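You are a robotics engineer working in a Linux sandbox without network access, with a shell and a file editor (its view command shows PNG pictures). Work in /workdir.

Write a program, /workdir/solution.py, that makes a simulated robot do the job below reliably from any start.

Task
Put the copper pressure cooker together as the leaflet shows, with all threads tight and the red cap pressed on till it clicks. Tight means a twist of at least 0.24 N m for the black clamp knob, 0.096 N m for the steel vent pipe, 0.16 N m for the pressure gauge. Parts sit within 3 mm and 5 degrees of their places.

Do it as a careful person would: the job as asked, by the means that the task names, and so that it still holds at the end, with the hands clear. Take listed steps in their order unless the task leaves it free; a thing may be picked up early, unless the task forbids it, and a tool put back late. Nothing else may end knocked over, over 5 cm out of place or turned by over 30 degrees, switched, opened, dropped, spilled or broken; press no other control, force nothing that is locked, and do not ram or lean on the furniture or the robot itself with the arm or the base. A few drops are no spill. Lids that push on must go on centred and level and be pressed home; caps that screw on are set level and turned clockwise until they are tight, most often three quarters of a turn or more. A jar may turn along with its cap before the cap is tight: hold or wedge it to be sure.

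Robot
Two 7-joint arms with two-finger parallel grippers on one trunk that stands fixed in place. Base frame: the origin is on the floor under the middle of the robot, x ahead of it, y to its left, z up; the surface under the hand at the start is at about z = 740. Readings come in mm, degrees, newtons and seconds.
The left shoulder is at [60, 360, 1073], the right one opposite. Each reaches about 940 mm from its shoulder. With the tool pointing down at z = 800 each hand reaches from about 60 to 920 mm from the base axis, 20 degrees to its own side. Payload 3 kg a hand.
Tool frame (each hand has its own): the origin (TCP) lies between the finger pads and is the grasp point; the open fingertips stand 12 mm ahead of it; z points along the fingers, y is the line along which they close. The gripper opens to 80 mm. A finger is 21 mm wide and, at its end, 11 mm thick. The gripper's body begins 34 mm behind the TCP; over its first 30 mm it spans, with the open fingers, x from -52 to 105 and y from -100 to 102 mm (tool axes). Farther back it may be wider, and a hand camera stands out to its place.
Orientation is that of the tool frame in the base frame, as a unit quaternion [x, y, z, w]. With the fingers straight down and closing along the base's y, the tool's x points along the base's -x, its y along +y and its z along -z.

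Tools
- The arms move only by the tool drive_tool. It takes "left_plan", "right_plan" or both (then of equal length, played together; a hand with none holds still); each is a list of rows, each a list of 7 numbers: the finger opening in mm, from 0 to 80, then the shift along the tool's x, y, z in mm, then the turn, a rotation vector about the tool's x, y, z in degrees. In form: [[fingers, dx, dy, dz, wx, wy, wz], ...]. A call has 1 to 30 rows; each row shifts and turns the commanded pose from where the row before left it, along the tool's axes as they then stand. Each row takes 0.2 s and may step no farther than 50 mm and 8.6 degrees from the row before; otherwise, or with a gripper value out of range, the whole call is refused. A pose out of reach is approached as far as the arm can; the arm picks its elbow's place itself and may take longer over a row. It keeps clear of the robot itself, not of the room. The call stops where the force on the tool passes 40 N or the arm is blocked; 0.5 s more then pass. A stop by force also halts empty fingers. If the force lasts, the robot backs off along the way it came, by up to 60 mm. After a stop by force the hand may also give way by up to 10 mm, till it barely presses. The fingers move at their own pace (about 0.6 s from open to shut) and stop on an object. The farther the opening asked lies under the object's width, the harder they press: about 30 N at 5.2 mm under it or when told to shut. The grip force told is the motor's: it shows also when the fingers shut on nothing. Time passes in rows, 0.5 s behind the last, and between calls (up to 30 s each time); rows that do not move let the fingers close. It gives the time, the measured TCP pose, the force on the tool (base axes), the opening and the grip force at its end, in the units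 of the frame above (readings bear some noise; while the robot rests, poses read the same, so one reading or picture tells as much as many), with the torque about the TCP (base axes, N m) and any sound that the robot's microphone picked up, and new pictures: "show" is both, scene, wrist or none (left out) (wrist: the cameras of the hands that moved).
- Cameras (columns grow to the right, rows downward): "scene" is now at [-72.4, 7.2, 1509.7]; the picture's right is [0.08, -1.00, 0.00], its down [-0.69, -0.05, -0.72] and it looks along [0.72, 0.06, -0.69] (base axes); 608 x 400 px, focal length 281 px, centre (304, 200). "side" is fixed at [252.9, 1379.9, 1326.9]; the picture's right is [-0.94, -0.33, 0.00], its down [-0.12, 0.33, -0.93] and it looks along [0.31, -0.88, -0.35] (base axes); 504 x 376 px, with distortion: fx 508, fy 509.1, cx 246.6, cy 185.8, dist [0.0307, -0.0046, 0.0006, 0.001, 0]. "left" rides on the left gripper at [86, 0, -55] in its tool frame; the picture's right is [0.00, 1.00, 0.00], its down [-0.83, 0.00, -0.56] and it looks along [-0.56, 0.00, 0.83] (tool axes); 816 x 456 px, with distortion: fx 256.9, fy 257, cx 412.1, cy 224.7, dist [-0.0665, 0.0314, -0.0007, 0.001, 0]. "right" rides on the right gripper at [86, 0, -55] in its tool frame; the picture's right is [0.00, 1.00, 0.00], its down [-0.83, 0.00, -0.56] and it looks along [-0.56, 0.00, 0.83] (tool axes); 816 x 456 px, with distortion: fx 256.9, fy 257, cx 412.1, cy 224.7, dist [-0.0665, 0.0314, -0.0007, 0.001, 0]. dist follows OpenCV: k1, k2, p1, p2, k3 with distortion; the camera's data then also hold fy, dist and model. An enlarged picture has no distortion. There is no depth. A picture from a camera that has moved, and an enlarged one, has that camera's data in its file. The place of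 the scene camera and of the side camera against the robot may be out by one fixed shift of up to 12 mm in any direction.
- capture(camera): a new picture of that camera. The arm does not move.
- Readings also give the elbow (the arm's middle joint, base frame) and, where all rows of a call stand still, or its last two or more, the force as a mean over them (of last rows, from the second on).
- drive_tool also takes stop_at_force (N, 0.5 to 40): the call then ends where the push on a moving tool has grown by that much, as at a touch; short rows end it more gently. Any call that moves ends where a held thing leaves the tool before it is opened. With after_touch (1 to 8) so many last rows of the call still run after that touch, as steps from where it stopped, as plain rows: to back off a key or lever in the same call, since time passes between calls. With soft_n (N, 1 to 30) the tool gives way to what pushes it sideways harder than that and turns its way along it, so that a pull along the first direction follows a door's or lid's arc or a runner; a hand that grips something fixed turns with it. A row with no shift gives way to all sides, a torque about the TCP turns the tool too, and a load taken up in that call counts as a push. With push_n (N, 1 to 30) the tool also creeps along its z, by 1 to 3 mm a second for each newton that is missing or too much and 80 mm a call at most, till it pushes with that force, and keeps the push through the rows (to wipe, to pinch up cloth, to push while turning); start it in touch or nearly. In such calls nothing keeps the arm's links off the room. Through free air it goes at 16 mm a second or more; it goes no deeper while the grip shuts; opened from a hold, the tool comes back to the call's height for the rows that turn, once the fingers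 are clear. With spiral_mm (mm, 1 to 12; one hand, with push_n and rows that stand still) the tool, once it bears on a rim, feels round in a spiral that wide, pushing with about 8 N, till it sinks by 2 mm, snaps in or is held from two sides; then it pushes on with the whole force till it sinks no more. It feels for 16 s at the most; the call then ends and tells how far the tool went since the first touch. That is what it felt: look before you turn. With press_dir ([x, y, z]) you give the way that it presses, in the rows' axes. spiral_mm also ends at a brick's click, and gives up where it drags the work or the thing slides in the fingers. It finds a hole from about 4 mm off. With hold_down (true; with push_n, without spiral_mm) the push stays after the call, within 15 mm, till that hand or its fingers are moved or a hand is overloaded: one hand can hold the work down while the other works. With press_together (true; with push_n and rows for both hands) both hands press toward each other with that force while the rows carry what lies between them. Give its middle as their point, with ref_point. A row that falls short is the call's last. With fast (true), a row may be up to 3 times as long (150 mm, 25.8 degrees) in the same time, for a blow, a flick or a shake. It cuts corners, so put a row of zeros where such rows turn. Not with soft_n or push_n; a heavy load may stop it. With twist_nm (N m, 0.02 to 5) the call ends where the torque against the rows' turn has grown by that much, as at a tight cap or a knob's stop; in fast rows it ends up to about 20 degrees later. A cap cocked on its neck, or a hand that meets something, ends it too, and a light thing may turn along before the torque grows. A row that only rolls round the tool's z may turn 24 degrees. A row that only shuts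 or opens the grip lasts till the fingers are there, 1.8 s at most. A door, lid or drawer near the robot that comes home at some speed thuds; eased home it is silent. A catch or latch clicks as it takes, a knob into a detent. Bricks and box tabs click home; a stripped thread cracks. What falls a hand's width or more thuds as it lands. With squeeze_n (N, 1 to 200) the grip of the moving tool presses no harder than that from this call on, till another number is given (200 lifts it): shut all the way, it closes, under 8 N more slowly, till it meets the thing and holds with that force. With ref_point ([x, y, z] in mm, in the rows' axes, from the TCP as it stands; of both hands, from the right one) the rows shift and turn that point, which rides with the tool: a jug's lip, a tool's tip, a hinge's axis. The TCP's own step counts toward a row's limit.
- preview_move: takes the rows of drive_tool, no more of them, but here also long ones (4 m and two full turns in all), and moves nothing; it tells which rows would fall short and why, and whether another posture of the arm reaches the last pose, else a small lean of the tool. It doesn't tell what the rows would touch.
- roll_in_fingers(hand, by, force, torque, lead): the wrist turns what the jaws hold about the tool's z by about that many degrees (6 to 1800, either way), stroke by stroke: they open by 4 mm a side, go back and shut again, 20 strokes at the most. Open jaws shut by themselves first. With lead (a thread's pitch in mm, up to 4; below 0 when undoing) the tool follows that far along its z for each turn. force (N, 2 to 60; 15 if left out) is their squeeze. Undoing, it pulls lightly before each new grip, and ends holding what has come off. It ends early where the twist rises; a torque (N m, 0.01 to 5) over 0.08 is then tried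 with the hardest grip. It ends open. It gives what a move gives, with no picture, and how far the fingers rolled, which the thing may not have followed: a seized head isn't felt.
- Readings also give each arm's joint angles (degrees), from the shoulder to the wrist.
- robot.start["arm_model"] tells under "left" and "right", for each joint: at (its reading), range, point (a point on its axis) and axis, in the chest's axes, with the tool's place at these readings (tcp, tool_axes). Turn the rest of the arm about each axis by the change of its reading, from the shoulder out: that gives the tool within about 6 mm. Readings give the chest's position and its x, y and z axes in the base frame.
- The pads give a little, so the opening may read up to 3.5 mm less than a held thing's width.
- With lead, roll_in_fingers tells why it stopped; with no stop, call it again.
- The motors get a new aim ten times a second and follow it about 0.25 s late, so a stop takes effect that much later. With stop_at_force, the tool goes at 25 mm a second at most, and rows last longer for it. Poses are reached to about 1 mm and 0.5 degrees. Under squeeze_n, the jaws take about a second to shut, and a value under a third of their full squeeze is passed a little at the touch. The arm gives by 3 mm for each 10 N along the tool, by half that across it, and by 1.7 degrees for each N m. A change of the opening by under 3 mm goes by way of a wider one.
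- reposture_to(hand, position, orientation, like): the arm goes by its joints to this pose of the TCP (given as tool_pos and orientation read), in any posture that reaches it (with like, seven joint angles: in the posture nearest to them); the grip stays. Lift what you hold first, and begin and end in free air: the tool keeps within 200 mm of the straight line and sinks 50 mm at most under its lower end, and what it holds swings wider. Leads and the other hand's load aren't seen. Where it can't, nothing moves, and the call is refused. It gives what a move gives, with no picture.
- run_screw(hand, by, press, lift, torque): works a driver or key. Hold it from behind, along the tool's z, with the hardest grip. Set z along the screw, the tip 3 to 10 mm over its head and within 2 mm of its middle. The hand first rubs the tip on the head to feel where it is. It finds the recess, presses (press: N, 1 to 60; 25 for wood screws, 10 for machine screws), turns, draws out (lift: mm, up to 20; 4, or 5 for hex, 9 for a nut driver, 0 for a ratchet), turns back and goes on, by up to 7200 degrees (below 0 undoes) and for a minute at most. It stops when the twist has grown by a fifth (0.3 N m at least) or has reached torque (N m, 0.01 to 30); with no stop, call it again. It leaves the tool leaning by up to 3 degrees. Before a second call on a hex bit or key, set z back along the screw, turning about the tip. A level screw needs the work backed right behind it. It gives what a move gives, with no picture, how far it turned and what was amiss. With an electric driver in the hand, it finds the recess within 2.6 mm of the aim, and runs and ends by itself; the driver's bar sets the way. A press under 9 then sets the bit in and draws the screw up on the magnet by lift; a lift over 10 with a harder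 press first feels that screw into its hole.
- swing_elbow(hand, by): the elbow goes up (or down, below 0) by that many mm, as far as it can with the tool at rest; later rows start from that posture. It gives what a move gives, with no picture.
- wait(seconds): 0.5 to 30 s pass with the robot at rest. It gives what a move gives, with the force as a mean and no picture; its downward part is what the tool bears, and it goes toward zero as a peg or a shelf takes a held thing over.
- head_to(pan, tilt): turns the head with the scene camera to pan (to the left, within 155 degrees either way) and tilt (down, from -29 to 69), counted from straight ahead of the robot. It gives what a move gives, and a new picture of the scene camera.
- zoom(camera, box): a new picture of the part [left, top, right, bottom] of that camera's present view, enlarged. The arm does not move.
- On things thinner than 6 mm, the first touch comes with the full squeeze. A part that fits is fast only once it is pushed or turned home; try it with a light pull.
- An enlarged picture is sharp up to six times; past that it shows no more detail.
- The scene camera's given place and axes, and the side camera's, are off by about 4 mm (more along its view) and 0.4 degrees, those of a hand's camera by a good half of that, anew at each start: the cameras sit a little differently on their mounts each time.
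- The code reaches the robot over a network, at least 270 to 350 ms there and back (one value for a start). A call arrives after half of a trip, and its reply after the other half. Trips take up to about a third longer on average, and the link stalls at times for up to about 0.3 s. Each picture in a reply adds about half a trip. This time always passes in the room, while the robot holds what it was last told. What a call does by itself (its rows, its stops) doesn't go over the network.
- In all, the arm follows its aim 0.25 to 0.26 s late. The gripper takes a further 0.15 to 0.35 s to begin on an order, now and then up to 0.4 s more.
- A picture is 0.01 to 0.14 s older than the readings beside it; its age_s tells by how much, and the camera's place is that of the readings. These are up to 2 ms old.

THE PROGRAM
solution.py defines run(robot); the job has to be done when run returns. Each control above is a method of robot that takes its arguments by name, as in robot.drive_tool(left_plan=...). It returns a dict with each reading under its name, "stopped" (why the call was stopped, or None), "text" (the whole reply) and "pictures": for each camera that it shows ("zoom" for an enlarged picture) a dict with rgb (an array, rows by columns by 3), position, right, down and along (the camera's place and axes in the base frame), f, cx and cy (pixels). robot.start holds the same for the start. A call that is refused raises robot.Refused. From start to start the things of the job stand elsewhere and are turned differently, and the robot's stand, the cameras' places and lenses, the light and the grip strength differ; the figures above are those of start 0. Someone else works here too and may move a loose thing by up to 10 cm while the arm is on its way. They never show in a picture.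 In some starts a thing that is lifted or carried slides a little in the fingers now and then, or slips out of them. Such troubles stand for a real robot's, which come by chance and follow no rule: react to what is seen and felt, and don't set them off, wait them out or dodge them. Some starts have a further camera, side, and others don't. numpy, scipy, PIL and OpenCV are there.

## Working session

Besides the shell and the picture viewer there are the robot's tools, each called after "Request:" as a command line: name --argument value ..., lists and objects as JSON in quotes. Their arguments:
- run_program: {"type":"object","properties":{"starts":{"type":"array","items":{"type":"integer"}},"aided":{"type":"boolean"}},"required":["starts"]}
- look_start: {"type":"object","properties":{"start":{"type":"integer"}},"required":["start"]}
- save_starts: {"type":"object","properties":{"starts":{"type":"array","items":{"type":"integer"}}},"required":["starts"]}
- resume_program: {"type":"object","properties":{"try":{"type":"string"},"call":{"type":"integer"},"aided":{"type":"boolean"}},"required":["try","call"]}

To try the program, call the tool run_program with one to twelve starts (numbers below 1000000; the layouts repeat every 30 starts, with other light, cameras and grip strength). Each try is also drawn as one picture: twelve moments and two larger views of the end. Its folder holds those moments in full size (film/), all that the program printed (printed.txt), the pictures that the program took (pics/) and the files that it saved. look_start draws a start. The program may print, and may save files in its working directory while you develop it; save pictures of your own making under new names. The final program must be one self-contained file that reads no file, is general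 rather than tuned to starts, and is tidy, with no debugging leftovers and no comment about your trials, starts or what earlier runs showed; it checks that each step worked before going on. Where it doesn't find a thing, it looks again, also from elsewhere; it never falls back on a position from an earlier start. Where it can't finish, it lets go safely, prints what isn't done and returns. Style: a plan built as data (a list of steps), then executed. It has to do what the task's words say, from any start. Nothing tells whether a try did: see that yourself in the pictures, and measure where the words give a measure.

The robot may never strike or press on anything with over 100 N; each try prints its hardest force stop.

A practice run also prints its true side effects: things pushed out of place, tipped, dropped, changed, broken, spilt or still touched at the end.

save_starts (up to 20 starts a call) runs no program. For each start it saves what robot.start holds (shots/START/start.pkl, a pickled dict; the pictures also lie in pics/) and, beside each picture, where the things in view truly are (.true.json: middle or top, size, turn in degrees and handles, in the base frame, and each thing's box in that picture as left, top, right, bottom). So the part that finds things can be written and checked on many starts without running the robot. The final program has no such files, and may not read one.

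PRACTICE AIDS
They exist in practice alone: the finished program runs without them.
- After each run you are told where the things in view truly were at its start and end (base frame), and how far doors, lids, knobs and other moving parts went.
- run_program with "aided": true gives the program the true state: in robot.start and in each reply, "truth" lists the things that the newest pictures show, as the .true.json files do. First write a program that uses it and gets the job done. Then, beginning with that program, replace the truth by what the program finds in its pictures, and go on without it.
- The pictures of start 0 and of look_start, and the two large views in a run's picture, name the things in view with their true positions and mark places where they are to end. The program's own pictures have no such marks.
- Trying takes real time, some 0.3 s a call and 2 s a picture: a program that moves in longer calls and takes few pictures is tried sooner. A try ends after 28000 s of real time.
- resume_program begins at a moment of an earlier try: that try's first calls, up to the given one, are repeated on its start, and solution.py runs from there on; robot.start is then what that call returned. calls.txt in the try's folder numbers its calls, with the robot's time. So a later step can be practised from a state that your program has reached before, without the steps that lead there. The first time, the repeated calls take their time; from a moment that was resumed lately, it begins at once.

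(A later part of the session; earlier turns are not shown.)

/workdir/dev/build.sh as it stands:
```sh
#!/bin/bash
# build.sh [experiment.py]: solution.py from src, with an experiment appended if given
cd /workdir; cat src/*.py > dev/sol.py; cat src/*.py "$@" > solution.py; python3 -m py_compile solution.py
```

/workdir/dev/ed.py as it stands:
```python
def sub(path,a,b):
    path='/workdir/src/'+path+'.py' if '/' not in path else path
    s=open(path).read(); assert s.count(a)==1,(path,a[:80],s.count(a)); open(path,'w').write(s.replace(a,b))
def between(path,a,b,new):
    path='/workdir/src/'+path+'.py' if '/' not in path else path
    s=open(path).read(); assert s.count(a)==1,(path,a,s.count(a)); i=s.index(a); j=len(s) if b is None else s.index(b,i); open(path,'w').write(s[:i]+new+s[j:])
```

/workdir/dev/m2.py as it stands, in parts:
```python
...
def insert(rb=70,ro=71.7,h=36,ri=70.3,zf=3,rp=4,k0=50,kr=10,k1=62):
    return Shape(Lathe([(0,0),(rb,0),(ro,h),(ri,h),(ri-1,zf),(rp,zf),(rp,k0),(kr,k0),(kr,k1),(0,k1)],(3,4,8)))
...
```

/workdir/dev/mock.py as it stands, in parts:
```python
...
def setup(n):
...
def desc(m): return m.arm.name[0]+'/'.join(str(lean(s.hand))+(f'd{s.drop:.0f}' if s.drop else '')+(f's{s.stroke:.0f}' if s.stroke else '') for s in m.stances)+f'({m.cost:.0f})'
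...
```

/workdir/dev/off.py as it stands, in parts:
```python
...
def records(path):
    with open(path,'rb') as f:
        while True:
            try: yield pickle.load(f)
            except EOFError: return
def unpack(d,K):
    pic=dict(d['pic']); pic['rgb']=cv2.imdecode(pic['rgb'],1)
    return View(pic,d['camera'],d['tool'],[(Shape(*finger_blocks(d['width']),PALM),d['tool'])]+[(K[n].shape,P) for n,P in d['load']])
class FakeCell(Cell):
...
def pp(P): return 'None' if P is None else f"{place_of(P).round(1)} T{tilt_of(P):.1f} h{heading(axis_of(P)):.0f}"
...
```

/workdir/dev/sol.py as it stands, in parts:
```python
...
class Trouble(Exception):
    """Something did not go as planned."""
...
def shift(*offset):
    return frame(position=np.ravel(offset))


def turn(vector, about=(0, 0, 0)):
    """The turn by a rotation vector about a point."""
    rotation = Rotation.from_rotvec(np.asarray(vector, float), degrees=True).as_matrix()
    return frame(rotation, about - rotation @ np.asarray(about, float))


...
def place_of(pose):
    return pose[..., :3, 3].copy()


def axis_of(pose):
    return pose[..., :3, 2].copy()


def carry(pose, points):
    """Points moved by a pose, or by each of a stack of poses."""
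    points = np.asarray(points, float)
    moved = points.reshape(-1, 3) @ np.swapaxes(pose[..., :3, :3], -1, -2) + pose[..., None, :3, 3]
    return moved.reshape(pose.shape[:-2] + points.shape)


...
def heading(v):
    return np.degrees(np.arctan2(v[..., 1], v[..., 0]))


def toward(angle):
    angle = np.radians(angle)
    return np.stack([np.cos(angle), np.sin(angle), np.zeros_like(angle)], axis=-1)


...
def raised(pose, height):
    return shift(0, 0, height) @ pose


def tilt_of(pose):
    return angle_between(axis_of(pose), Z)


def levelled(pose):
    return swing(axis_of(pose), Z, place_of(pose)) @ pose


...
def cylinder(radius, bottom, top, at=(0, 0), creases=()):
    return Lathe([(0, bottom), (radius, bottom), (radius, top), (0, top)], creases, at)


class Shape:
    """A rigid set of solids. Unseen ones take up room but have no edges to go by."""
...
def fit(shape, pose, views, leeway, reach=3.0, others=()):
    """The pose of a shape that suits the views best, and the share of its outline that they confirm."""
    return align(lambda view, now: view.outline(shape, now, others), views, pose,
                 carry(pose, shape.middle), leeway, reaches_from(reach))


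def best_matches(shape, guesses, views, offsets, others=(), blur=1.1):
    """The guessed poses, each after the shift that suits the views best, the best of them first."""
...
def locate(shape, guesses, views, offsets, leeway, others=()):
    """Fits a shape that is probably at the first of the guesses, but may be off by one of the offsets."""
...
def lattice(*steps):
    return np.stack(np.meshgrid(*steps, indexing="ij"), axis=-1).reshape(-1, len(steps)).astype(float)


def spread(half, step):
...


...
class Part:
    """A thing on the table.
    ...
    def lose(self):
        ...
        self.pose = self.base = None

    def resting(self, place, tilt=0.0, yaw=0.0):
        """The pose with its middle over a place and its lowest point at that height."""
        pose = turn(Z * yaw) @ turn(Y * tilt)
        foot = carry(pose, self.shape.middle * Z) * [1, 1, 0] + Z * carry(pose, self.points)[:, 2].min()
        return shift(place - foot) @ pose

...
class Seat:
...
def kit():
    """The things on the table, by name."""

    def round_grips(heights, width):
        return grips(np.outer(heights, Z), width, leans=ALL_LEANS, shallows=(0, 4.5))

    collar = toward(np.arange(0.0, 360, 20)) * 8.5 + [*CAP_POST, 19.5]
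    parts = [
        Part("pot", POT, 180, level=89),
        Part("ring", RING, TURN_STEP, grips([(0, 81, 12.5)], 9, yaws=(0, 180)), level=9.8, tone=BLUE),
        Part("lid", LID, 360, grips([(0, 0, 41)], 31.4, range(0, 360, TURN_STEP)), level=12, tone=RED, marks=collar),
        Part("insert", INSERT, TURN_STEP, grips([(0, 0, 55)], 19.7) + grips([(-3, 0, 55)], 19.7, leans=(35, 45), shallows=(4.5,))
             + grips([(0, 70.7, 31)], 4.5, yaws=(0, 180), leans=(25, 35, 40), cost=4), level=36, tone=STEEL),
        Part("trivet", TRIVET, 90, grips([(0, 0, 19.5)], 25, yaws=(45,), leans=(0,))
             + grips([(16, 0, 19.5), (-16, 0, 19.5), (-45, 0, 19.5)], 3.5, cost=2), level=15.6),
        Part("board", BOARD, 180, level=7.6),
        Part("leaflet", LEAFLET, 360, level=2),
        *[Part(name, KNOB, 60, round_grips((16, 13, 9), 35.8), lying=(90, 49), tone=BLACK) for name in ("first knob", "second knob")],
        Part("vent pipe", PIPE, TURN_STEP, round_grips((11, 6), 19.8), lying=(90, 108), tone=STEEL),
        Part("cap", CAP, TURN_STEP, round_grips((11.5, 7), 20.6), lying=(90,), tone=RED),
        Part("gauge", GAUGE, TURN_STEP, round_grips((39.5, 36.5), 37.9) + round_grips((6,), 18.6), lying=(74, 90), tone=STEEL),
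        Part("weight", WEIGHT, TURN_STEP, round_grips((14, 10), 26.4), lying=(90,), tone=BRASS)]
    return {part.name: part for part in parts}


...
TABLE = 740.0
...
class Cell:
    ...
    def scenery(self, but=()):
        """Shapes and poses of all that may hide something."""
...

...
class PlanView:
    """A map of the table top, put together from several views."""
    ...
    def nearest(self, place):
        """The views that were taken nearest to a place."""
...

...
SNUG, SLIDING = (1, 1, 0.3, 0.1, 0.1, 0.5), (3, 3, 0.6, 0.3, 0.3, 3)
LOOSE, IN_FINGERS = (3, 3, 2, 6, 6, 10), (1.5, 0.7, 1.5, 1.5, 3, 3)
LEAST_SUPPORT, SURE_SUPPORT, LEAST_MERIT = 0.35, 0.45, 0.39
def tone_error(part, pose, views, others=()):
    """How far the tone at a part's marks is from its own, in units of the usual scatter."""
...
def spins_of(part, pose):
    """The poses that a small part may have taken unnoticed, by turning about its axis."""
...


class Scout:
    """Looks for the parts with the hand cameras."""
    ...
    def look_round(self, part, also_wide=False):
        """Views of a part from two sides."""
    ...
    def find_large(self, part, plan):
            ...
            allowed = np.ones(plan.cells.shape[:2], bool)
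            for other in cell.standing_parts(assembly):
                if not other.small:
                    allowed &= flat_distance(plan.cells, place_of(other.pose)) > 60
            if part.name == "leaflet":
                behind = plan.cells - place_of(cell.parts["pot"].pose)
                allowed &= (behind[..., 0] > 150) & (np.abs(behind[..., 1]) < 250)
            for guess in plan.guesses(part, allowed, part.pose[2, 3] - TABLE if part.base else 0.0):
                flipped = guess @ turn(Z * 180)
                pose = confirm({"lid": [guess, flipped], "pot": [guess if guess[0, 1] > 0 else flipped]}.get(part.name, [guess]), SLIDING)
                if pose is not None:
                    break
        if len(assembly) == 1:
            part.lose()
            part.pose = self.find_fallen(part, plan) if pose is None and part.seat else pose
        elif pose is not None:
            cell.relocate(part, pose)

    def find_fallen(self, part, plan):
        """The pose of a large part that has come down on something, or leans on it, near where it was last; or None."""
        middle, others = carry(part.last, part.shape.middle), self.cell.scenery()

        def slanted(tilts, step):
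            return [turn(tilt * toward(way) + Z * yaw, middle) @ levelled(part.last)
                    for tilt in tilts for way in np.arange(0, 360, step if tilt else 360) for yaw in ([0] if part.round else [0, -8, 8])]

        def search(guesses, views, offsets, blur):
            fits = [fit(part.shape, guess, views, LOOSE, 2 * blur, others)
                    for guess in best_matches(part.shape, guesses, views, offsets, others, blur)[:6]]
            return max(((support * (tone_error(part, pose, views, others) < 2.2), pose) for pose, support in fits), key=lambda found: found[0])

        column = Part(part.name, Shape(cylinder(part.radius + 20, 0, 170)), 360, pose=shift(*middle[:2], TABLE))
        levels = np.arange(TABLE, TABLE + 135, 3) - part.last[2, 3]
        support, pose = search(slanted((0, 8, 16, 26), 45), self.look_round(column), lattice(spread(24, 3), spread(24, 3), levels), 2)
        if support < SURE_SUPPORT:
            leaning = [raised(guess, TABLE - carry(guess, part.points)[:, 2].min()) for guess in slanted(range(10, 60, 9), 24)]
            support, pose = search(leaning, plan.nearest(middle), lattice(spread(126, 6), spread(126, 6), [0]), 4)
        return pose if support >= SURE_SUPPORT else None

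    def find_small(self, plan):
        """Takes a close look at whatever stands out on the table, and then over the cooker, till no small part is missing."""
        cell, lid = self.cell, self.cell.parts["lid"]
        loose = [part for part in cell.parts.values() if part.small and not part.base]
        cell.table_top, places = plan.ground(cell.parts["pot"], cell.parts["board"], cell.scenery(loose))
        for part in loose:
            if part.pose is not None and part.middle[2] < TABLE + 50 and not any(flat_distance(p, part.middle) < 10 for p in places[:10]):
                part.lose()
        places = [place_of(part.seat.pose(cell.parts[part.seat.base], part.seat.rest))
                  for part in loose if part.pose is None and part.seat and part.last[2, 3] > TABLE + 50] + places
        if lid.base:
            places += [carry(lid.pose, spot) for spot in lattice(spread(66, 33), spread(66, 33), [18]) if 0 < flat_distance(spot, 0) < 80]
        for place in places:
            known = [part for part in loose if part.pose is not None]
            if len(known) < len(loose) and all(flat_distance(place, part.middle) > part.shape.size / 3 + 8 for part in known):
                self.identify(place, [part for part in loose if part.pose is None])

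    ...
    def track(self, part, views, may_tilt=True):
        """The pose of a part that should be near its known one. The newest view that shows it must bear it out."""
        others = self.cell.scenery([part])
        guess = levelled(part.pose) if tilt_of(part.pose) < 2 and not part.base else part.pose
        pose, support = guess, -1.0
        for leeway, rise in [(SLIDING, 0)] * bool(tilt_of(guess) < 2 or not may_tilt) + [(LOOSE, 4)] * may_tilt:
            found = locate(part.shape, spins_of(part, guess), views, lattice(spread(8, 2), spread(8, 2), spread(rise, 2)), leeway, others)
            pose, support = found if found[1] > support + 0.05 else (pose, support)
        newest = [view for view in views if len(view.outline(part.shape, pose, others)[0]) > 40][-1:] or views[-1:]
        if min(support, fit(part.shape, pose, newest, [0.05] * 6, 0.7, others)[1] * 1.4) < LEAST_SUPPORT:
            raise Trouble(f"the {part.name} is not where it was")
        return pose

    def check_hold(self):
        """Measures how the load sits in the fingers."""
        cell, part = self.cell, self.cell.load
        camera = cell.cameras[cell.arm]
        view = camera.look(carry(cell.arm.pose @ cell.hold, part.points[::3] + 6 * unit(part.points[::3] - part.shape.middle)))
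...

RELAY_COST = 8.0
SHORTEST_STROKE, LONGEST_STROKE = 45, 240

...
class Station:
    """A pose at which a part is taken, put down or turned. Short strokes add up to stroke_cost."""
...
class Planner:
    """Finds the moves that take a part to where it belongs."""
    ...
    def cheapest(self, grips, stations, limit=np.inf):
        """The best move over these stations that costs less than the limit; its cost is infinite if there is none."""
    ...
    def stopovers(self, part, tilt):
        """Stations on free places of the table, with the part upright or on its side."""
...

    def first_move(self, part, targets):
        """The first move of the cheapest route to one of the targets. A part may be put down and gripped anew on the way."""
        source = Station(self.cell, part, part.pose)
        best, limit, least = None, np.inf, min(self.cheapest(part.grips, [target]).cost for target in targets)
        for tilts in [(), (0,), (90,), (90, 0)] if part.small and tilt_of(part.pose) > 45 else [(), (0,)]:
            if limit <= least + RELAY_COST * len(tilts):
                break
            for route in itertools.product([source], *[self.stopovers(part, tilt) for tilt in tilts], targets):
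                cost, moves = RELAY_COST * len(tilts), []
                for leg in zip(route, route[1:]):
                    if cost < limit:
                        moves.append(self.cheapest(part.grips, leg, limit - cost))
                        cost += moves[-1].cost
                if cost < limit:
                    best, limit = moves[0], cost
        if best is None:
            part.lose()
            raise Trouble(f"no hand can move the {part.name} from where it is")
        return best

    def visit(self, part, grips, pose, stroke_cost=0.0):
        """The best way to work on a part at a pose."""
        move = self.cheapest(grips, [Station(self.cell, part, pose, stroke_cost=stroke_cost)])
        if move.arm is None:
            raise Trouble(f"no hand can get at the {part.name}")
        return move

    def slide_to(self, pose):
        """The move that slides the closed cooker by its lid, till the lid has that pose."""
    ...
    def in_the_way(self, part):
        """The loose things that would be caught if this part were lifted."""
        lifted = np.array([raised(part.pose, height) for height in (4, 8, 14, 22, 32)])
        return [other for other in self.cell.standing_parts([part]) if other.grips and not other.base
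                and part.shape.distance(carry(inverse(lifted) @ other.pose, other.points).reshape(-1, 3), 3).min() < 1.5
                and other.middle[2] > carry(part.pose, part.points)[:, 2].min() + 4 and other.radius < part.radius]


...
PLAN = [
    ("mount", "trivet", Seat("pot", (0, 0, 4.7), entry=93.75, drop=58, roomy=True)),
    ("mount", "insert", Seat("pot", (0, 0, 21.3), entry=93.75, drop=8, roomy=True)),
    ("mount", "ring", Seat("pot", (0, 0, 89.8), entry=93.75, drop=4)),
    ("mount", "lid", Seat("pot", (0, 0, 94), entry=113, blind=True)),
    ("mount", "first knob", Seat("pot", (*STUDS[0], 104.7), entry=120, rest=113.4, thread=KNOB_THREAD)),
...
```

View /tmp/a.jpg

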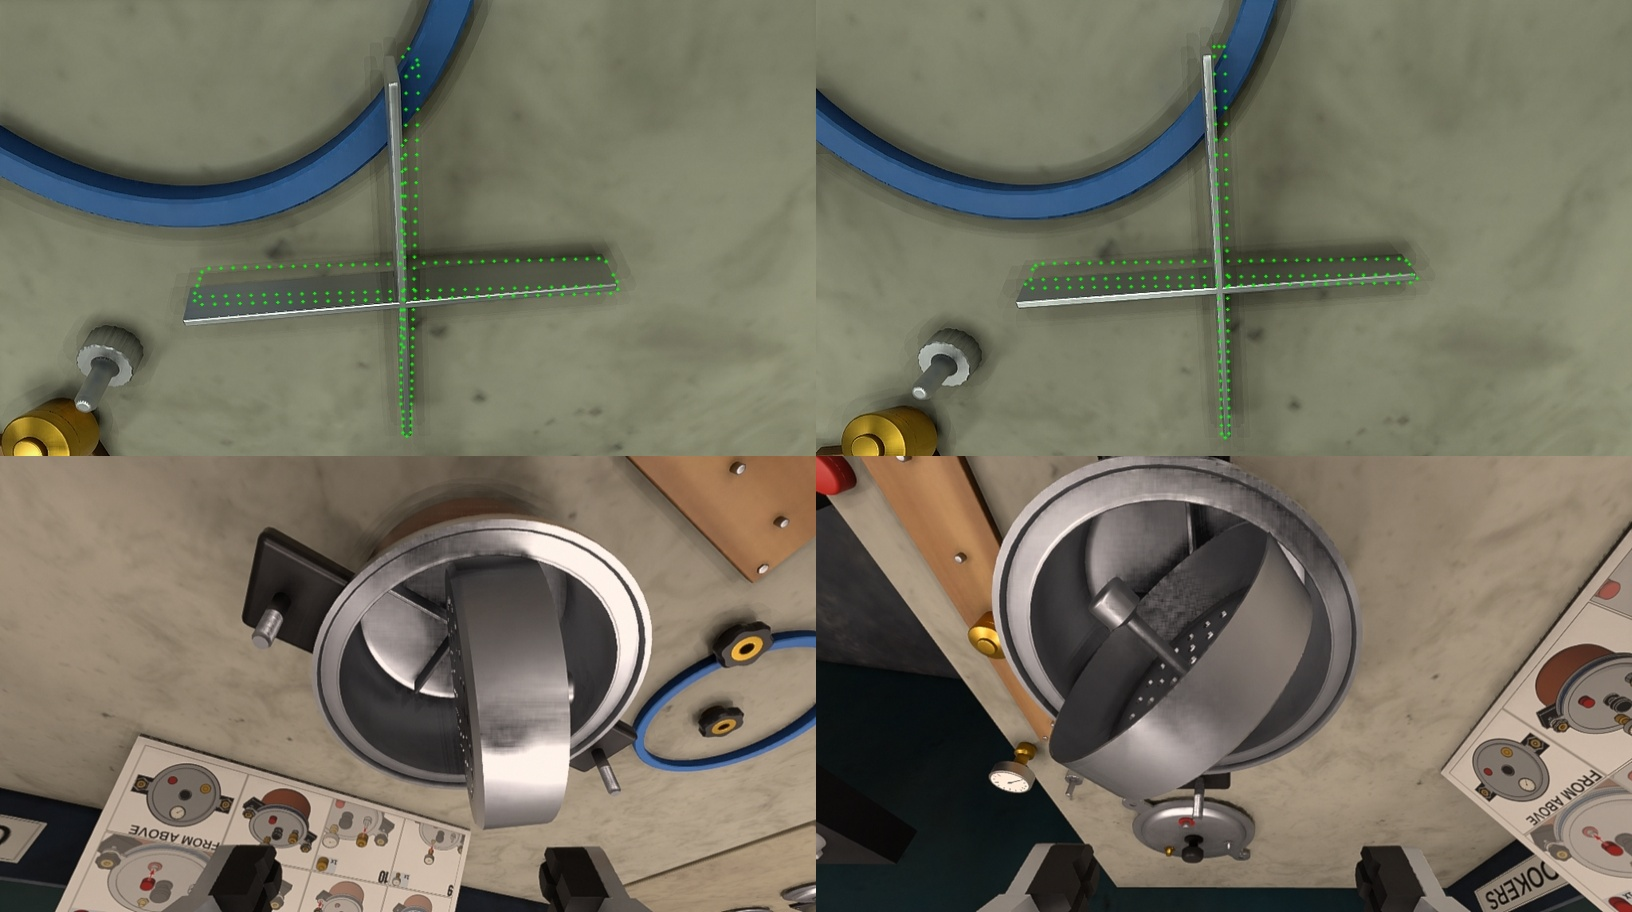

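```bash
cd /workdir/dev; python3 - <<'E'
from ed import *
sub('f_parts','''    def resting(self, place, tilt=0.0, yaw=0.0):''','''    def lowest(self, pose):
        return carry(pose, self.points)[:, 2].min()

    def slanted(self, pose, tilts, step, yaws=(0,)):
        """Poses that are tilted every way, each with its lowest point as high as in the given one."""
        poses = [turn(tilt * toward(way) + Z * yaw, carry(pose, self.shape.middle)) @ levelled(pose)
                 for tilt in tilts for way in range(0, 360, step if tilt else 360) for yaw in yaws]
        return [raised(other, self.lowest(pose) - self.lowest(other)) for other in poses]

    def resting(self, place, tilt=0.0, yaw=0.0):''')
sub('f_parts','Z * carry(pose, self.points)[:, 2].min()','Z * self.lowest(pose)')
sub('j_planner','carry(part.pose, part.points)[:, 2].min() + 4','part.lowest(part.pose) + 4')
between('i_scout','    def find_fallen(self, part, plan):','    def find_small(self, plan):','''    def find_fallen(self, part, plan):
        """The pose of a large part that lies on something, or leans on it, near its last pose; None if it isn't there."""
        middle, others = carry(part.last, part.shape.middle), self.cell.scenery()
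        on_table, yaws = raised(part.last, TABLE - part.lowest(part.last)), [0] if part.round else [0, -8, 8]

        def search(guesses, views, offsets, blur):
            fits = [fit(part.shape, guess, views, LOOSE, 2 * blur, others)
                    for guess in best_matches(part.shape, guesses, views, offsets, others, blur)[:6]]
            return max(fits, key=lambda found: found[1] * (tone_error(part, found[0], views, others) < 2.2))

        column = Part(part.name, Shape(cylinder(part.radius + 20, 0, 170)), 360, pose=shift(*middle[:2], TABLE))
        pose, support = search(part.slanted(on_table, (0, 8, 16, 26), 45, yaws), self.look_round(column),
                               lattice(spread(24, 3), spread(24, 3), np.arange(0, 125, 3)), 2)
        if support < SURE_SUPPORT:
            pose, support = search(part.slanted(on_table, range(10, 60, 9), 24, yaws), plan.nearest(middle),
                                   lattice(spread(126, 6), spread(126, 6), [0]), 4)
        return pose if support >= SURE_SUPPORT else None

''')
sub('i_scout','''                flipped = guess @ turn(Z * 180)
''','''                part.last, flipped = guess if part.last is None else part.last, guess @ turn(Z * 180)
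''')
sub('i_scout','if pose is None and part.seat else pose','if pose is None and part.grips and part.last is not None else pose')
between('i_scout','        pose, support = guess, -1.0\n','        newest = [view','''        pose, support = guess, -1.0

        def search(guesses, leeway, rise):
            found = locate(part.shape, guesses, views, lattice(spread(8, 2), spread(8, 2), spread(rise, 2)), leeway, others)
            return found if found[1] > support + 0.05 else (pose, support)

        if tilt_of(guess) < 2 or not may_tilt:
            pose, support = search(spins_of(part, guess), SLIDING, 0)
        if may_tilt:
            pose, support = search(spins_of(part, guess), LOOSE, 4)
        if may_tilt and support < SURE_SUPPORT and not part.small:
            pose, support = search(part.slanted(guess, (5, 10, 15), 30), LOOSE, 4)
''')
between('j_planner','    def first_move(self, part, targets):','    def visit(self','''    def first_move(self, part, targets):
        """The first move of the cheapest route to one of the targets. A part may be put down and gripped anew on the way.

        For one that is upside down and has no such route, it is a move that tips it over, or at least brings it into the open.
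        """
        source = Station(self.cell, part, part.pose)
        best, limit, least = None, np.inf, min(self.cheapest(part.grips, [target]).cost for target in targets)
        for tilts in [(), (0,), (90,), (90, 0)] if part.small and tilt_of(part.pose) > 45 else [(), (0,)]:
            if limit <= least + RELAY_COST * len(tilts):
                break
            for route in itertools.product([source], *[self.stopovers(part, tilt) for tilt in tilts], targets):
                cost, moves = RELAY_COST * len(tilts), []
                for leg in zip(route, route[1:]):
                    if cost < limit:
                        moves.append(self.cheapest(part.grips, leg, limit - cost))
                        cost += moves[-1].cost
                if cost < limit:
                    best, limit = moves[0], cost
        for tilt in (TOPPLING, 180) if part.small and tilt_of(part.pose) > 120 else ():
            for stopover in self.stopovers(part, tilt) if best is None else ():
                move = self.cheapest(part.grips, (source, stopover), limit)
                best, limit = (move, move.cost) if move.arm else (best, limit)
        if best is None:
            part.lose()
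            raise Trouble(f"no hand can move the {part.name} from where it is")
        return best

''')
sub('j_planner','RELAY_COST = 8.0\n','RELAY_COST, TOPPLING = 8.0, 105\n')
E
./build.sh; cat > mock3.py <<'E'
# planning from the last state of a run
import sys; sys.path.insert(0,'/workdir/dev')
from mock import *
from off import records,replay_id,pp
def state(run,name):
    n=int(run.split('start')[1]); c=setup(n%30)
    rs=[r for r in records(f'/workdir/runs/{run}/views.pkl') if r['tag']=='identify' and name in r['suspects'] and r['poses'][name] is not None]
    for k,P in rs[-1]['poses'].items(): c.parts[k].pose=P
    for a,nm,*s in PLAN:
        if a=='mount':
            if nm==name: return c,c.parts[name],s[0]
            p=c.parts[nm]; p.base,p.seat=c.parts[s[0].base],s[0]
if __name__=='__main__':
  for run,name in zip(sys.argv[1::2],sys.argv[2::2]):
    c,p,seat=state(run,name); pl=Planner(c); out=[pp(p.pose)]; t=time.process_time()
    try:
        T=[Station(c,p,seat.pose(c.parts[seat.base],seat.rest),seat.drop,3.0 if seat.thread else 0.0)]
        for i in range(5):
            m=pl.first_move(p,T); out.append(desc(m)); c.arm=m.arm
            if m.stations[1] in T: break
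            P=m.stations[1].pose; out.append(f'>T{tilt_of(P):.0f} {time.process_time()-t:.0f}s')
            p.pose=p.resting(place_of(P)*[1,1,0]+Z*740,90,heading(axis_of(P))) if 95<tilt_of(P)<120 else P
    except Trouble as e: out.append('!!'+str(e))
    print(run,name,f'{time.process_time()-t:.0f}s',*out,flush=True)
E
(timeout 570 python3 mock3.py 032_start47 "second knob" > /tmp/m1.txt 2>&1 &  timeout 570 python3 mock3.py 032_start30 cap 032_start36 weight > /tmp/m2.txt 2>&1; wait); cat /tmp/m1.txt /tmp/m2.txt | cut -c1-300
```

```text
032_start47 second knob 92s [614. 466. 758.] T178.4 h3 l17/60d10(23) >T105 4s l45/45d10(15) >T0 92s l0/0s165(1)
032_start30 cap 74s [680. 130. 867.] T178.4 h-50 l2/0(13) >T180 24s l0/0(13) >T180 37s l0/0(13) >T180 49s l0/0(13) >T180 62s l0/0(13) >T180 74s
032_start36 weight 26s [634. 129. 772.] T148.1 h-32 l19/15(14) >T180 14s l35/55d8(20) >T90 26s l45/45(7)
```

```bash
cd /workdir/dev; python3 - <<'E'
from ed import *
sub('f_parts','round_grips((11.5, 7), 20.6)','round_grips((11.5, 7, 4), 20.6)')
E
./build.sh; cat > /tmp/t.py <<'E'
import sys; sys.path.insert(0,'/workdir/dev')
from off import *
for r in records('/workdir/runs/032_start32/views.pkl'):
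    if r['tag']=='track':
        c=FakeCell(r['poses']); V=[unpack(d,c.parts) for d in r['views']]; sc=Scout(c); p=c.parts[r['name']]; p.pose=r['guess']; t=time.process_time()
        try: P=sc.track(p,V); print(r['n'],pp(P),carry(P,p.shape.middle),fit(p.shape,P,V,[.05]*6,.7,c.scenery([p]))[1],time.process_time()-t,flush=True)
        except Trouble as e: print(e)
for r in records('/workdir/runs/030_start30/views.pkl'):
    if r['tag']=='survey' and r['n']>300:
        c=FakeCell(r['poses']); V=[unpack(d,c.parts) for d in r['views']]; sc=Scout(c); sc.look_round=lambda *a,**k:V[:1]
        p=c.parts['ring']; p.pose=None; p.last=shift(706,344,770); t=time.process_time()
        P=sc.find_fallen(p,PlanView(V)); print(r['n'],pp(P),None if P is None else (carry(P,p.shape.middle),fit(p.shape,P,PlanView(V).nearest(place_of(P)),[.05]*6,.7,c.scenery())[1]),time.process_time()-t,flush=True)
E
(timeout 570 python3 /tmp/t.py > /tmp/m1.txt 2>&1 &  timeout 570 python3 mock3.py 032_start30 cap  > /tmp/m2.txt 2>&1; wait); cat /tmp/m1.txt /tmp/m2.txt | cut -c1-300
```

```text
105 [792.5 187.6 746.7] T8.2 h-36 [793.39 186.91 754.43] 0.5006952285766602 0.9813206259999999
131 [791.3 189.6 753.2] T12.6 h-23 [792.85 188.92 760.81] 0.4055679738521576 2.2997347240000003
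158 [792.6 187.7 747.2] T8.1 h-35 [793.46 187.06 754.92] 0.49312281608581543 1.7840934549999998
184 [792.3 187.7 746.3] T9.3 h-41 [793.3  186.83 754.04] 0.4810124933719635 1.8483163730000003
210 [792.6 187.6 746.5] T9.7 h-40 [793.61 186.71 754.2 ] 0.4572322368621826 1.2776592620000002
307 [656.3 300.6 784.3] T31.3 h141 (array([654.32, 302.21, 788.52]), 0.8033360838890076) 51.843986351000005
356 [656.4 300.7 784.4] T31.1 h141 (array([654.39, 302.26, 788.58]), 0.850676953792572) 39.95215229000001
417 [656.2 300.5 784.2] T31.2 h141 (array([654.21, 302.09, 788.36]), 0.8082402944564819) 42.256194892999986
032_start30 cap 64s [680. 130. 867.] T178.4 h-50 r45/45d2(18) >T90 62s l25/65(14)
```

```bash
cd /workdir; dev/build.sh dev/spy.py
```

```text
(no output)
```

Request:
run_program --starts '[20,21,22,23,24,25,26,27,28,29]'

```text
start 20: the program ran to its end; ended at 1718 s after 810 calls; force stops 0; side effects: none; picture: runs/033_start20/film.png
truly, at the start (base frame, mm): copper cooker pot middle [740.0, 75.0, 800.0], turned -90.0 degrees; cross trivet middle [864.0, 298.0, 748.0], turned -45.0 degrees; steel steamer insert middle [889.0, -98.0, 771.0], turned -92.0 degrees; blue sealing ring middle [669.0, 362.0, 745.0], turned -73.0 degrees; steel cooker lid middle [690.0, -200.0, 764.0], turned -20.0 degrees; brass valve weight middle [648.0, 353.0, 753.0], turned -138.0 degrees; black clamp knob middle [642.0, 249.0, 749.0], turned 54.0 degrees; black clamp knob middle [781.0, 371.0, 749.0], turned 26.0 degrees; steel vent pipe middle [596.0, 163.0, 764.0], turned -98.0 degrees; red safety cap middle [545.0, -17.0, 748.0], turned 167.0 degrees; pressure gauge middle [593.0, -50.0, 771.0], turned -90.0 degrees
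truly, at the end (base frame, mm): copper cooker pot middle [739.0, 75.0, 800.0], turned -93.0 degrees; cross trivet middle [739.0, 76.0, 753.0], turned -3.0 degrees; steel steamer insert middle [739.0, 76.0, 792.0], turned -49.0 degrees; blue sealing ring middle [739.0, 75.0, 835.0], turned -102.0 degrees; steel cooker lid middle [738.0, 76.0, 858.0], turned -92.0 degrees; brass valve weight middle [710.0, 122.0, 884.0], turned -156.0 degrees; black clamp knob middle [744.0, 185.0, 854.0], turned -72.0 degrees; black clamp knob middle [733.0, -34.0, 854.0], turned 18.0 degrees; steel vent pipe middle [710.0, 121.0, 870.0], turned -40.0 degrees; red safety cap middle [706.0, 34.0, 862.0], turned 107.0 degrees; pressure gauge middle [791.0, 74.0, 877.0], turned -43.0 degrees

start 21: the program ran to its end; ended at 1998 s after 972 calls; force stops 0; side effects: none; picture: runs/033_start21/film.png
truly, at the start (base frame, mm): copper cooker pot middle [740.0, -66.0, 800.0], turned -90.0 degrees; cross trivet middle [885.0, 149.0, 748.0], turned -40.0 degrees; steel steamer insert middle [884.0, -237.0, 771.0], turned -80.0 degrees; blue sealing ring middle [709.0, 259.0, 745.0], turned -118.0 degrees; steel cooker lid middle [695.0, -375.0, 764.0], turned -22.0 degrees; brass valve weight middle [592.0, -65.0, 761.0], turned -83.0 degrees; black clamp knob middle [720.0, 271.0, 749.0], turned -80.0 degrees; black clamp knob middle [629.0, 125.0, 749.0], turned 45.0 degrees; steel vent pipe middle [585.0, 158.0, 756.0], turned 52.0 degrees; red safety cap middle [544.0, -130.0, 748.0], turned -30.0 degrees; pressure gauge middle [593.0, -191.0, 771.0], turned -90.0 degrees
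truly, at the end (base frame, mm): copper cooker pot middle [740.0, -69.0, 800.0], turned -92.0 degrees; cross trivet middle [741.0, -68.0, 753.0], turned 177.0 degrees; steel steamer insert middle [739.0, -69.0, 792.0], turned -60.0 degrees; blue sealing ring middle [740.0, -69.0, 835.0], turned -90.0 degrees; steel cooker lid middle [739.0, -69.0, 858.0], turned -92.0 degrees; brass valve weight middle [711.0, -23.0, 884.0], turned -10.0 degrees; black clamp knob middle [736.0, -179.0, 854.0], turned -120.0 degrees; black clamp knob middle [745.0, 41.0, 854.0], turned -77.0 degrees; steel vent pipe middle [711.0, -24.0, 870.0], turned 47.0 degrees; red safety cap middle [707.0, -111.0, 862.0], turned 44.0 degrees; pressure gauge middle [792.0, -71.0, 877.0], turned -60.0 degrees
mount ring: the ring is not where it was.

start 22: the program ran to its end; ended at 1464 s after 635 calls; force stops 0; side effects: none; picture: runs/033_start22/film.png
truly, at the start (base frame, mm): copper cooker pot middle [740.0, 146.0, 800.0], turned -90.0 degrees; cross trivet middle [861.0, 375.0, 748.0], turned -52.0 degrees; steel steamer insert middle [885.0, -49.0, 771.0], turned -105.0 degrees; blue sealing ring middle [697.0, 402.0, 745.0], turned -84.0 degrees; steel cooker lid middle [696.0, -194.0, 764.0], turned -42.0 degrees; brass valve weight middle [600.0, 295.0, 761.0], turned -84.0 degrees; black clamp knob middle [713.0, 413.0, 749.0], turned 23.0 degrees; black clamp knob middle [632.0, 405.0, 751.0], turned -32.0 degrees; steel vent pipe middle [604.0, 362.0, 756.0], turned -13.0 degrees; red safety cap middle [587.0, 56.0, 756.0], turned -92.0 degrees; pressure gauge middle [577.0, -64.0, 763.0], turned 46.0 degrees
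truly, at the end (base frame, mm): copper cooker pot middle [742.0, 143.0, 800.0], turned -100.0 degrees; cross trivet middle [742.0, 144.0, 753.0], turned -179.0 degrees; steel steamer insert middle [744.0, 144.0, 792.0], turned -73.0 degrees; blue sealing ring middle [743.0, 143.0, 835.0], turned -112.0 degrees; steel cooker lid middle [743.0, 143.0, 858.0], turned -88.0 degrees; brass valve weight middle [600.0, 295.0, 761.0], turned -84.0 degrees; black clamp knob middle [720.0, 415.0, 749.0], turned 10.0 degrees; black clamp knob middle [631.0, 563.0, 749.0], turned 29.0 degrees; steel vent pipe middle [604.0, 362.0, 756.0], turned -13.0 degrees; red safety cap middle [587.0, 56.0, 756.0], turned -92.0 degrees; pressure gauge middle [577.0, -64.0, 763.0], turned 46.0 degrees
mount trivet: the trivet is not where it was.
mount trivet: the hand met something over the trivet.
mount first knob: the first knob finds nothing to rest on.
mount first knob: the first knob finds nothing to rest on.
mount first knob: the first knob finds nothing to rest on.
mount first knob: the first knob finds nothing to rest on.
mount first knob: the first knob finds nothing to rest on.
mount first knob: the first knob finds nothing to rest on.
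Not done: mount first knob; screw first knob; mount second knob; screw second knob; screw first knob; screw second knob; screw first knob; mount vent pipe; screw vent pipe; mount cap; press cap; mount gauge; screw gauge; mount weight

start 23: the program ran to its end; ended at 1822 s after 856 calls; force stops 2, the hardest at 49 N; side effects: none; picture: runs/033_start23/film.png
truly, at the start (base frame, mm): copper cooker pot middle [740.0, 146.0, 800.0], turned -90.0 degrees; cross trivet middle [849.0, 354.0, 748.0], turned -47.0 degrees; steel steamer insert middle [880.0, -62.0, 771.0], turned -103.0 degrees; blue sealing ring middle [685.0, 436.0, 745.0], turned -61.0 degrees; steel cooker lid middle [693.0, -250.0, 764.0], turned -80.0 degrees; brass valve weight middle [593.0, 121.0, 761.0], turned -90.0 degrees; black clamp knob middle [677.0, 419.0, 749.0], turned -143.0 degrees; black clamp knob middle [539.0, 377.0, 749.0], turned -48.0 degrees; steel vent pipe middle [601.0, 181.0, 764.0], turned -95.0 degrees; red safety cap middle [584.0, 343.0, 748.0], turned 168.0 degrees; pressure gauge middle [548.0, 4.0, 763.0], turned 90.0 degrees
truly, at the end (base frame, mm): copper cooker pot middle [742.0, 145.0, 800.0], turned -93.0 degrees; cross trivet middle [741.0, 145.0, 753.0], turned -93.0 degrees; steel steamer insert middle [742.0, 146.0, 792.0], turned -60.0 degrees; blue sealing ring middle [741.0, 146.0, 835.0], turned -94.0 degrees; steel cooker lid middle [742.0, 146.0, 858.0], turned -93.0 degrees; brass valve weight middle [714.0, 190.0, 884.0], turned -167.0 degrees; black clamp knob middle [747.0, 255.0, 854.0], turned 172.0 degrees; black clamp knob middle [737.0, 35.0, 854.0], turned -65.0 degrees; steel vent pipe middle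 [714.0, 190.0, 870.0], turned -115.0 degrees; red safety cap middle [710.0, 103.0, 863.0], turned 136.0 degrees; pressure gauge middle [795.0, 143.0, 877.0], turned 137.0 degrees
mount vent pipe: the vent pipe does not come up.
mount vent pipe: the left hand was stopped on its way.
mount vent pipe: the left hand was stopped on its way.

start 24: the program ran to its end; ended at 1769 s after 839 calls; force stops 0; side effects: none; picture: runs/033_start24/film.png
truly, at the start (base frame, mm): copper cooker pot middle [740.0, 75.0, 800.0], turned -90.0 degrees; cross trivet middle [871.0, 297.0, 748.0], turned -48.0 degrees; steel steamer insert middle [885.0, -95.0, 771.0], turned -90.0 degrees; blue sealing ring middle [659.0, 370.0, 745.0], turned -86.0 degrees; steel cooker lid middle [699.0, -247.0, 764.0], turned -17.0 degrees; brass valve weight middle [657.0, 323.0, 753.0], turned -87.0 degrees; black clamp knob middle [787.0, 402.0, 749.0], turned 109.0 degrees; black clamp knob middle [564.0, 237.0, 753.0], turned -163.0 degrees; steel vent pipe middle [590.0, 172.0, 764.0], turned -70.0 degrees; red safety cap middle [630.0, 252.0, 748.0], turned 119.0 degrees; pressure gauge middle [593.0, -50.0, 771.0], turned -90.0 degrees
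truly, at the end (base frame, mm): copper cooker pot middle [741.0, 75.0, 800.0], turned -90.0 degrees; cross trivet middle [739.0, 76.0, 753.0], turned 0.0 degrees; steel steamer insert middle [742.0, 76.0, 792.0], turned -45.0 degrees; blue sealing ring middle [740.0, 75.0, 835.0], turned -116.0 degrees; steel cooker lid middle [741.0, 75.0, 858.0], turned -90.0 degrees; brass valve weight middle [711.0, 119.0, 884.0], turned -102.0 degrees; black clamp knob middle [740.0, -35.0, 854.0], turned 11.0 degrees; black clamp knob middle [741.0, 185.0, 854.0], turned 119.0 degrees; steel vent pipe middle [711.0, 119.0, 870.0], turned -19.0 degrees; red safety cap middle [711.0, 32.0, 862.0], turned 119.0 degrees; pressure gauge middle [794.0, 76.0, 877.0], turned 51.0 degrees

start 25: the program ran to its end; ended at 1802 s after 882 calls; force stops 0; side effects: none; picture: runs/033_start25/film.png
truly, at the start (base frame, mm): copper cooker pot middle [740.0, 4.0, 800.0], turned -90.0 degrees; cross trivet middle [852.0, 213.0, 748.0], turned -45.0 degrees; steel steamer insert middle [885.0, -166.0, 771.0], turned -90.0 degrees; blue sealing ring middle [695.0, 336.0, 745.0], turned -106.0 degrees; steel cooker lid middle [689.0, -314.0, 764.0], turned -27.0 degrees; brass valve weight middle [592.0, 59.0, 761.0], turned -96.0 degrees; black clamp knob middle [548.0, 229.0, 749.0], turned -157.0 degrees; black clamp knob middle [611.0, 289.0, 751.0], turned -94.0 degrees; steel vent pipe middle [645.0, 209.0, 756.0], turned 127.0 degrees; red safety cap middle [593.0, -71.0, 756.0], turned -90.0 degrees; pressure gauge middle [593.0, -121.0, 771.0], turned -90.0 degrees
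truly, at the end (base frame, mm): copper cooker pot middle [741.0, 4.0, 800.0], turned -93.0 degrees; cross trivet middle [739.0, 4.0, 753.0], turned -2.0 degrees; steel steamer insert middle [741.0, 4.0, 792.0], turned -77.0 degrees; blue sealing ring middle [740.0, 4.0, 835.0], turned -139.0 degrees; steel cooker lid middle [741.0, 4.0, 858.0], turned -92.0 degrees; brass valve weight middle [713.0, 48.0, 884.0], turned -143.0 degrees; black clamp knob middle [746.0, 113.0, 854.0], turned 98.0 degrees; black clamp knob middle [736.0, -106.0, 854.0], turned -136.0 degrees; steel vent pipe middle [712.0, 48.0, 870.0], turned -174.0 degrees; red safety cap middle [709.0, -39.0, 862.0], turned -62.0 degrees; pressure gauge middle [794.0, 2.0, 877.0], turned -55.0 degrees

start 26: the program ran to its end; ended at 1834 s after 877 calls; force stops 0; side effects: none; picture: runs/033_start26/film.png
truly, at the start (base frame, mm): copper cooker pot middle [740.0, 4.0, 800.0], turned -90.0 degrees; cross trivet middle [835.0, 209.0, 748.0], turned -45.0 degrees; steel steamer insert middle [889.0, -184.0, 771.0], turned -87.0 degrees; blue sealing ring middle [673.0, 303.0, 745.0], turned -98.0 degrees; steel cooker lid middle [667.0, -395.0, 764.0], turned 123.0 degrees; brass valve weight middle [654.0, 269.0, 753.0], turned -165.0 degrees; black clamp knob middle [714.0, 301.0, 749.0], turned -97.0 degrees; black clamp knob middle [575.0, 146.0, 757.0], turned 153.0 degrees; steel vent pipe middle [542.0, 230.0, 756.0], turned 41.0 degrees; red safety cap middle [598.0, -135.0, 756.0], turned 126.0 degrees; pressure gauge middle [545.0, -89.0, 763.0], turned -73.0 degrees
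truly, at the end (base frame, mm): copper cooker pot middle [743.0, 3.0, 800.0], turned -95.0 degrees; cross trivet middle [743.0, 3.0, 753.0], turned -4.0 degrees; steel steamer insert middle [743.0, 4.0, 792.0], turned -61.0 degrees; blue sealing ring middle [743.0, 3.0, 835.0], turned -117.0 degrees; steel cooker lid middle [744.0, 2.0, 858.0], turned -95.0 degrees; brass valve weight middle [717.0, 47.0, 884.0], turned -169.0 degrees; black clamp knob middle [734.0, -107.0, 854.0], turned -106.0 degrees; black clamp knob middle [752.0, 113.0, 854.0], turned 91.0 degrees; steel vent pipe middle [717.0, 48.0, 870.0], turned 98.0 degrees; red safety cap middle [710.0, -38.0, 862.0], turned 137.0 degrees; pressure gauge middle [797.0, -2.0, 877.0], turned -73.0 degrees

start 27: the program ran to its end; ended at 1887 s after 853 calls; force stops 0; side effects: none; picture: runs/033_start27/film.png
truly, at the start (base frame, mm): copper cooker pot middle [740.0, 4.0, 800.0], turned -90.0 degrees; cross trivet middle [856.0, 197.0, 748.0], turned -48.0 degrees; steel steamer insert middle [870.0, -189.0, 771.0], turned -103.0 degrees; blue sealing ring middle [687.0, 313.0, 745.0], turned -58.0 degrees; steel cooker lid middle [686.0, -368.0, 764.0], turned 126.0 degrees; brass valve weight middle [554.0, -194.0, 753.0], turned 125.0 degrees; black clamp knob middle [593.0, 129.0, 757.0], turned -90.0 degrees; black clamp knob middle [632.0, 181.0, 749.0], turned 91.0 degrees; steel vent pipe middle [662.0, 326.0, 756.0], turned -37.0 degrees; red safety cap middle [602.0, 255.0, 748.0], turned -167.0 degrees; pressure gauge middle [630.0, -174.0, 763.0], turned 124.0 degrees
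truly, at the end (base frame, mm): copper cooker pot middle [741.0, 2.0, 800.0], turned -94.0 degrees; cross trivet middle [741.0, 2.0, 753.0], turned -95.0 degrees; steel steamer insert middle [741.0, 3.0, 792.0], turned -92.0 degrees; blue sealing ring middle [740.0, 3.0, 835.0], turned -62.0 degrees; steel cooker lid middle [741.0, 2.0, 858.0], turned -93.0 degrees; brass valve weight middle [714.0, 48.0, 884.0], turned 136.0 degrees; black clamp knob middle [733.0, -107.0, 854.0], turned -146.0 degrees; black clamp knob middle [748.0, 112.0, 854.0], turned 72.0 degrees; steel vent pipe middle [713.0, 47.0, 870.0], turned 7.0 degrees; red safety cap middle [708.0, -39.0, 862.0], turned 175.0 degrees; pressure gauge middle [794.0, -1.0, 877.0], turned 159.0 degrees
mount trivet: the trivet does not come up.

start 28: the program ran to its end; ended at 1948 s after 915 calls; force stops 0; side effects: none; picture: runs/033_start28/film.png
truly, at the start (base frame, mm): copper cooker pot middle [740.0, 4.0, 800.0], turned -90.0 degrees; cross trivet middle [855.0, 208.0, 748.0], turned -35.0 degrees; steel steamer insert middle [885.0, -166.0, 771.0], turned -90.0 degrees; blue sealing ring middle [664.0, 324.0, 745.0], turned -92.0 degrees; steel cooker lid middle [695.0, -319.0, 764.0], turned -23.0 degrees; brass valve weight middle [643.0, 173.0, 753.0], turned -119.0 degrees; black clamp knob middle [652.0, 311.0, 749.0], turned 132.0 degrees; black clamp knob middle [693.0, 233.0, 751.0], turned 70.0 degrees; steel vent pipe middle [559.0, 182.0, 756.0], turned 74.0 degrees; red safety cap middle [593.0, -71.0, 756.0], turned -90.0 degrees; pressure gauge middle [593.0, -121.0, 771.0], turned -90.0 degrees
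truly, at the end (base frame, mm): copper cooker pot middle [739.0, 4.0, 800.0], turned -95.0 degrees; cross trivet middle [738.0, 4.0, 753.0], turned -5.0 degrees; steel steamer insert middle [740.0, 4.0, 792.0], turned -80.0 degrees; blue sealing ring middle [739.0, 4.0, 835.0], turned -111.0 degrees; steel cooker lid middle [739.0, 4.0, 858.0], turned -95.0 degrees; brass valve weight middle [713.0, 50.0, 884.0], turned -168.0 degrees; black clamp knob middle [729.0, -105.0, 854.0], turned 118.0 degrees; black clamp knob middle [749.0, 114.0, 854.0], turned -87.0 degrees; steel vent pipe middle [712.0, 50.0, 870.0], turned 130.0 degrees; red safety cap middle [705.0, -37.0, 862.0], turned -66.0 degrees; pressure gauge middle [792.0, 0.0, 877.0], turned -60.0 degrees

start 29: the program ran to its end; ended at 1783 s after 829 calls; force stops 0; side effects: none; picture: runs/033_start29/film.png
truly, at the start (base frame, mm): copper cooker pot middle [740.0, 146.0, 800.0], turned -90.0 degrees; cross trivet middle [887.0, 378.0, 748.0], turned -52.0 degrees; steel steamer insert middle [885.0, -24.0, 771.0], turned -90.0 degrees; blue sealing ring middle [690.0, 422.0, 745.0], turned -78.0 degrees; steel cooker lid middle [700.0, -149.0, 764.0], turned -25.0 degrees; brass valve weight middle [562.0, 382.0, 753.0], turned 118.0 degrees; black clamp knob middle [546.0, 282.0, 749.0], turned -168.0 degrees; black clamp knob middle [681.0, 326.0, 751.0], turned -62.0 degrees; steel vent pipe middle [716.0, 435.0, 756.0], turned -82.0 degrees; red safety cap middle [541.0, -11.0, 748.0], turned -151.0 degrees; pressure gauge middle [593.0, 21.0, 771.0], turned -90.0 degrees
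truly, at the end (base frame, mm): copper cooker pot middle [739.0, 143.0, 800.0], turned -93.0 degrees; cross trivet middle [739.0, 144.0, 753.0], turned 176.0 degrees; steel steamer insert middle [739.0, 143.0, 792.0], turned -63.0 degrees; blue sealing ring middle [739.0, 143.0, 835.0], turned -115.0 degrees; steel cooker lid middle [740.0, 143.0, 858.0], turned -93.0 degrees; brass valve weight middle [712.0, 188.0, 884.0], turned 100.0 degrees; black clamp knob middle [745.0, 253.0, 854.0], turned 77.0 degrees; black clamp knob middle [733.0, 33.0, 854.0], turned -68.0 degrees; steel vent pipe middle [712.0, 188.0, 870.0], turned -39.0 degrees; red safety cap middle [707.0, 101.0, 862.0], turned -94.0 degrees; pressure gauge middle [793.0, 140.0, 877.0], turned -31.0 degrees
```

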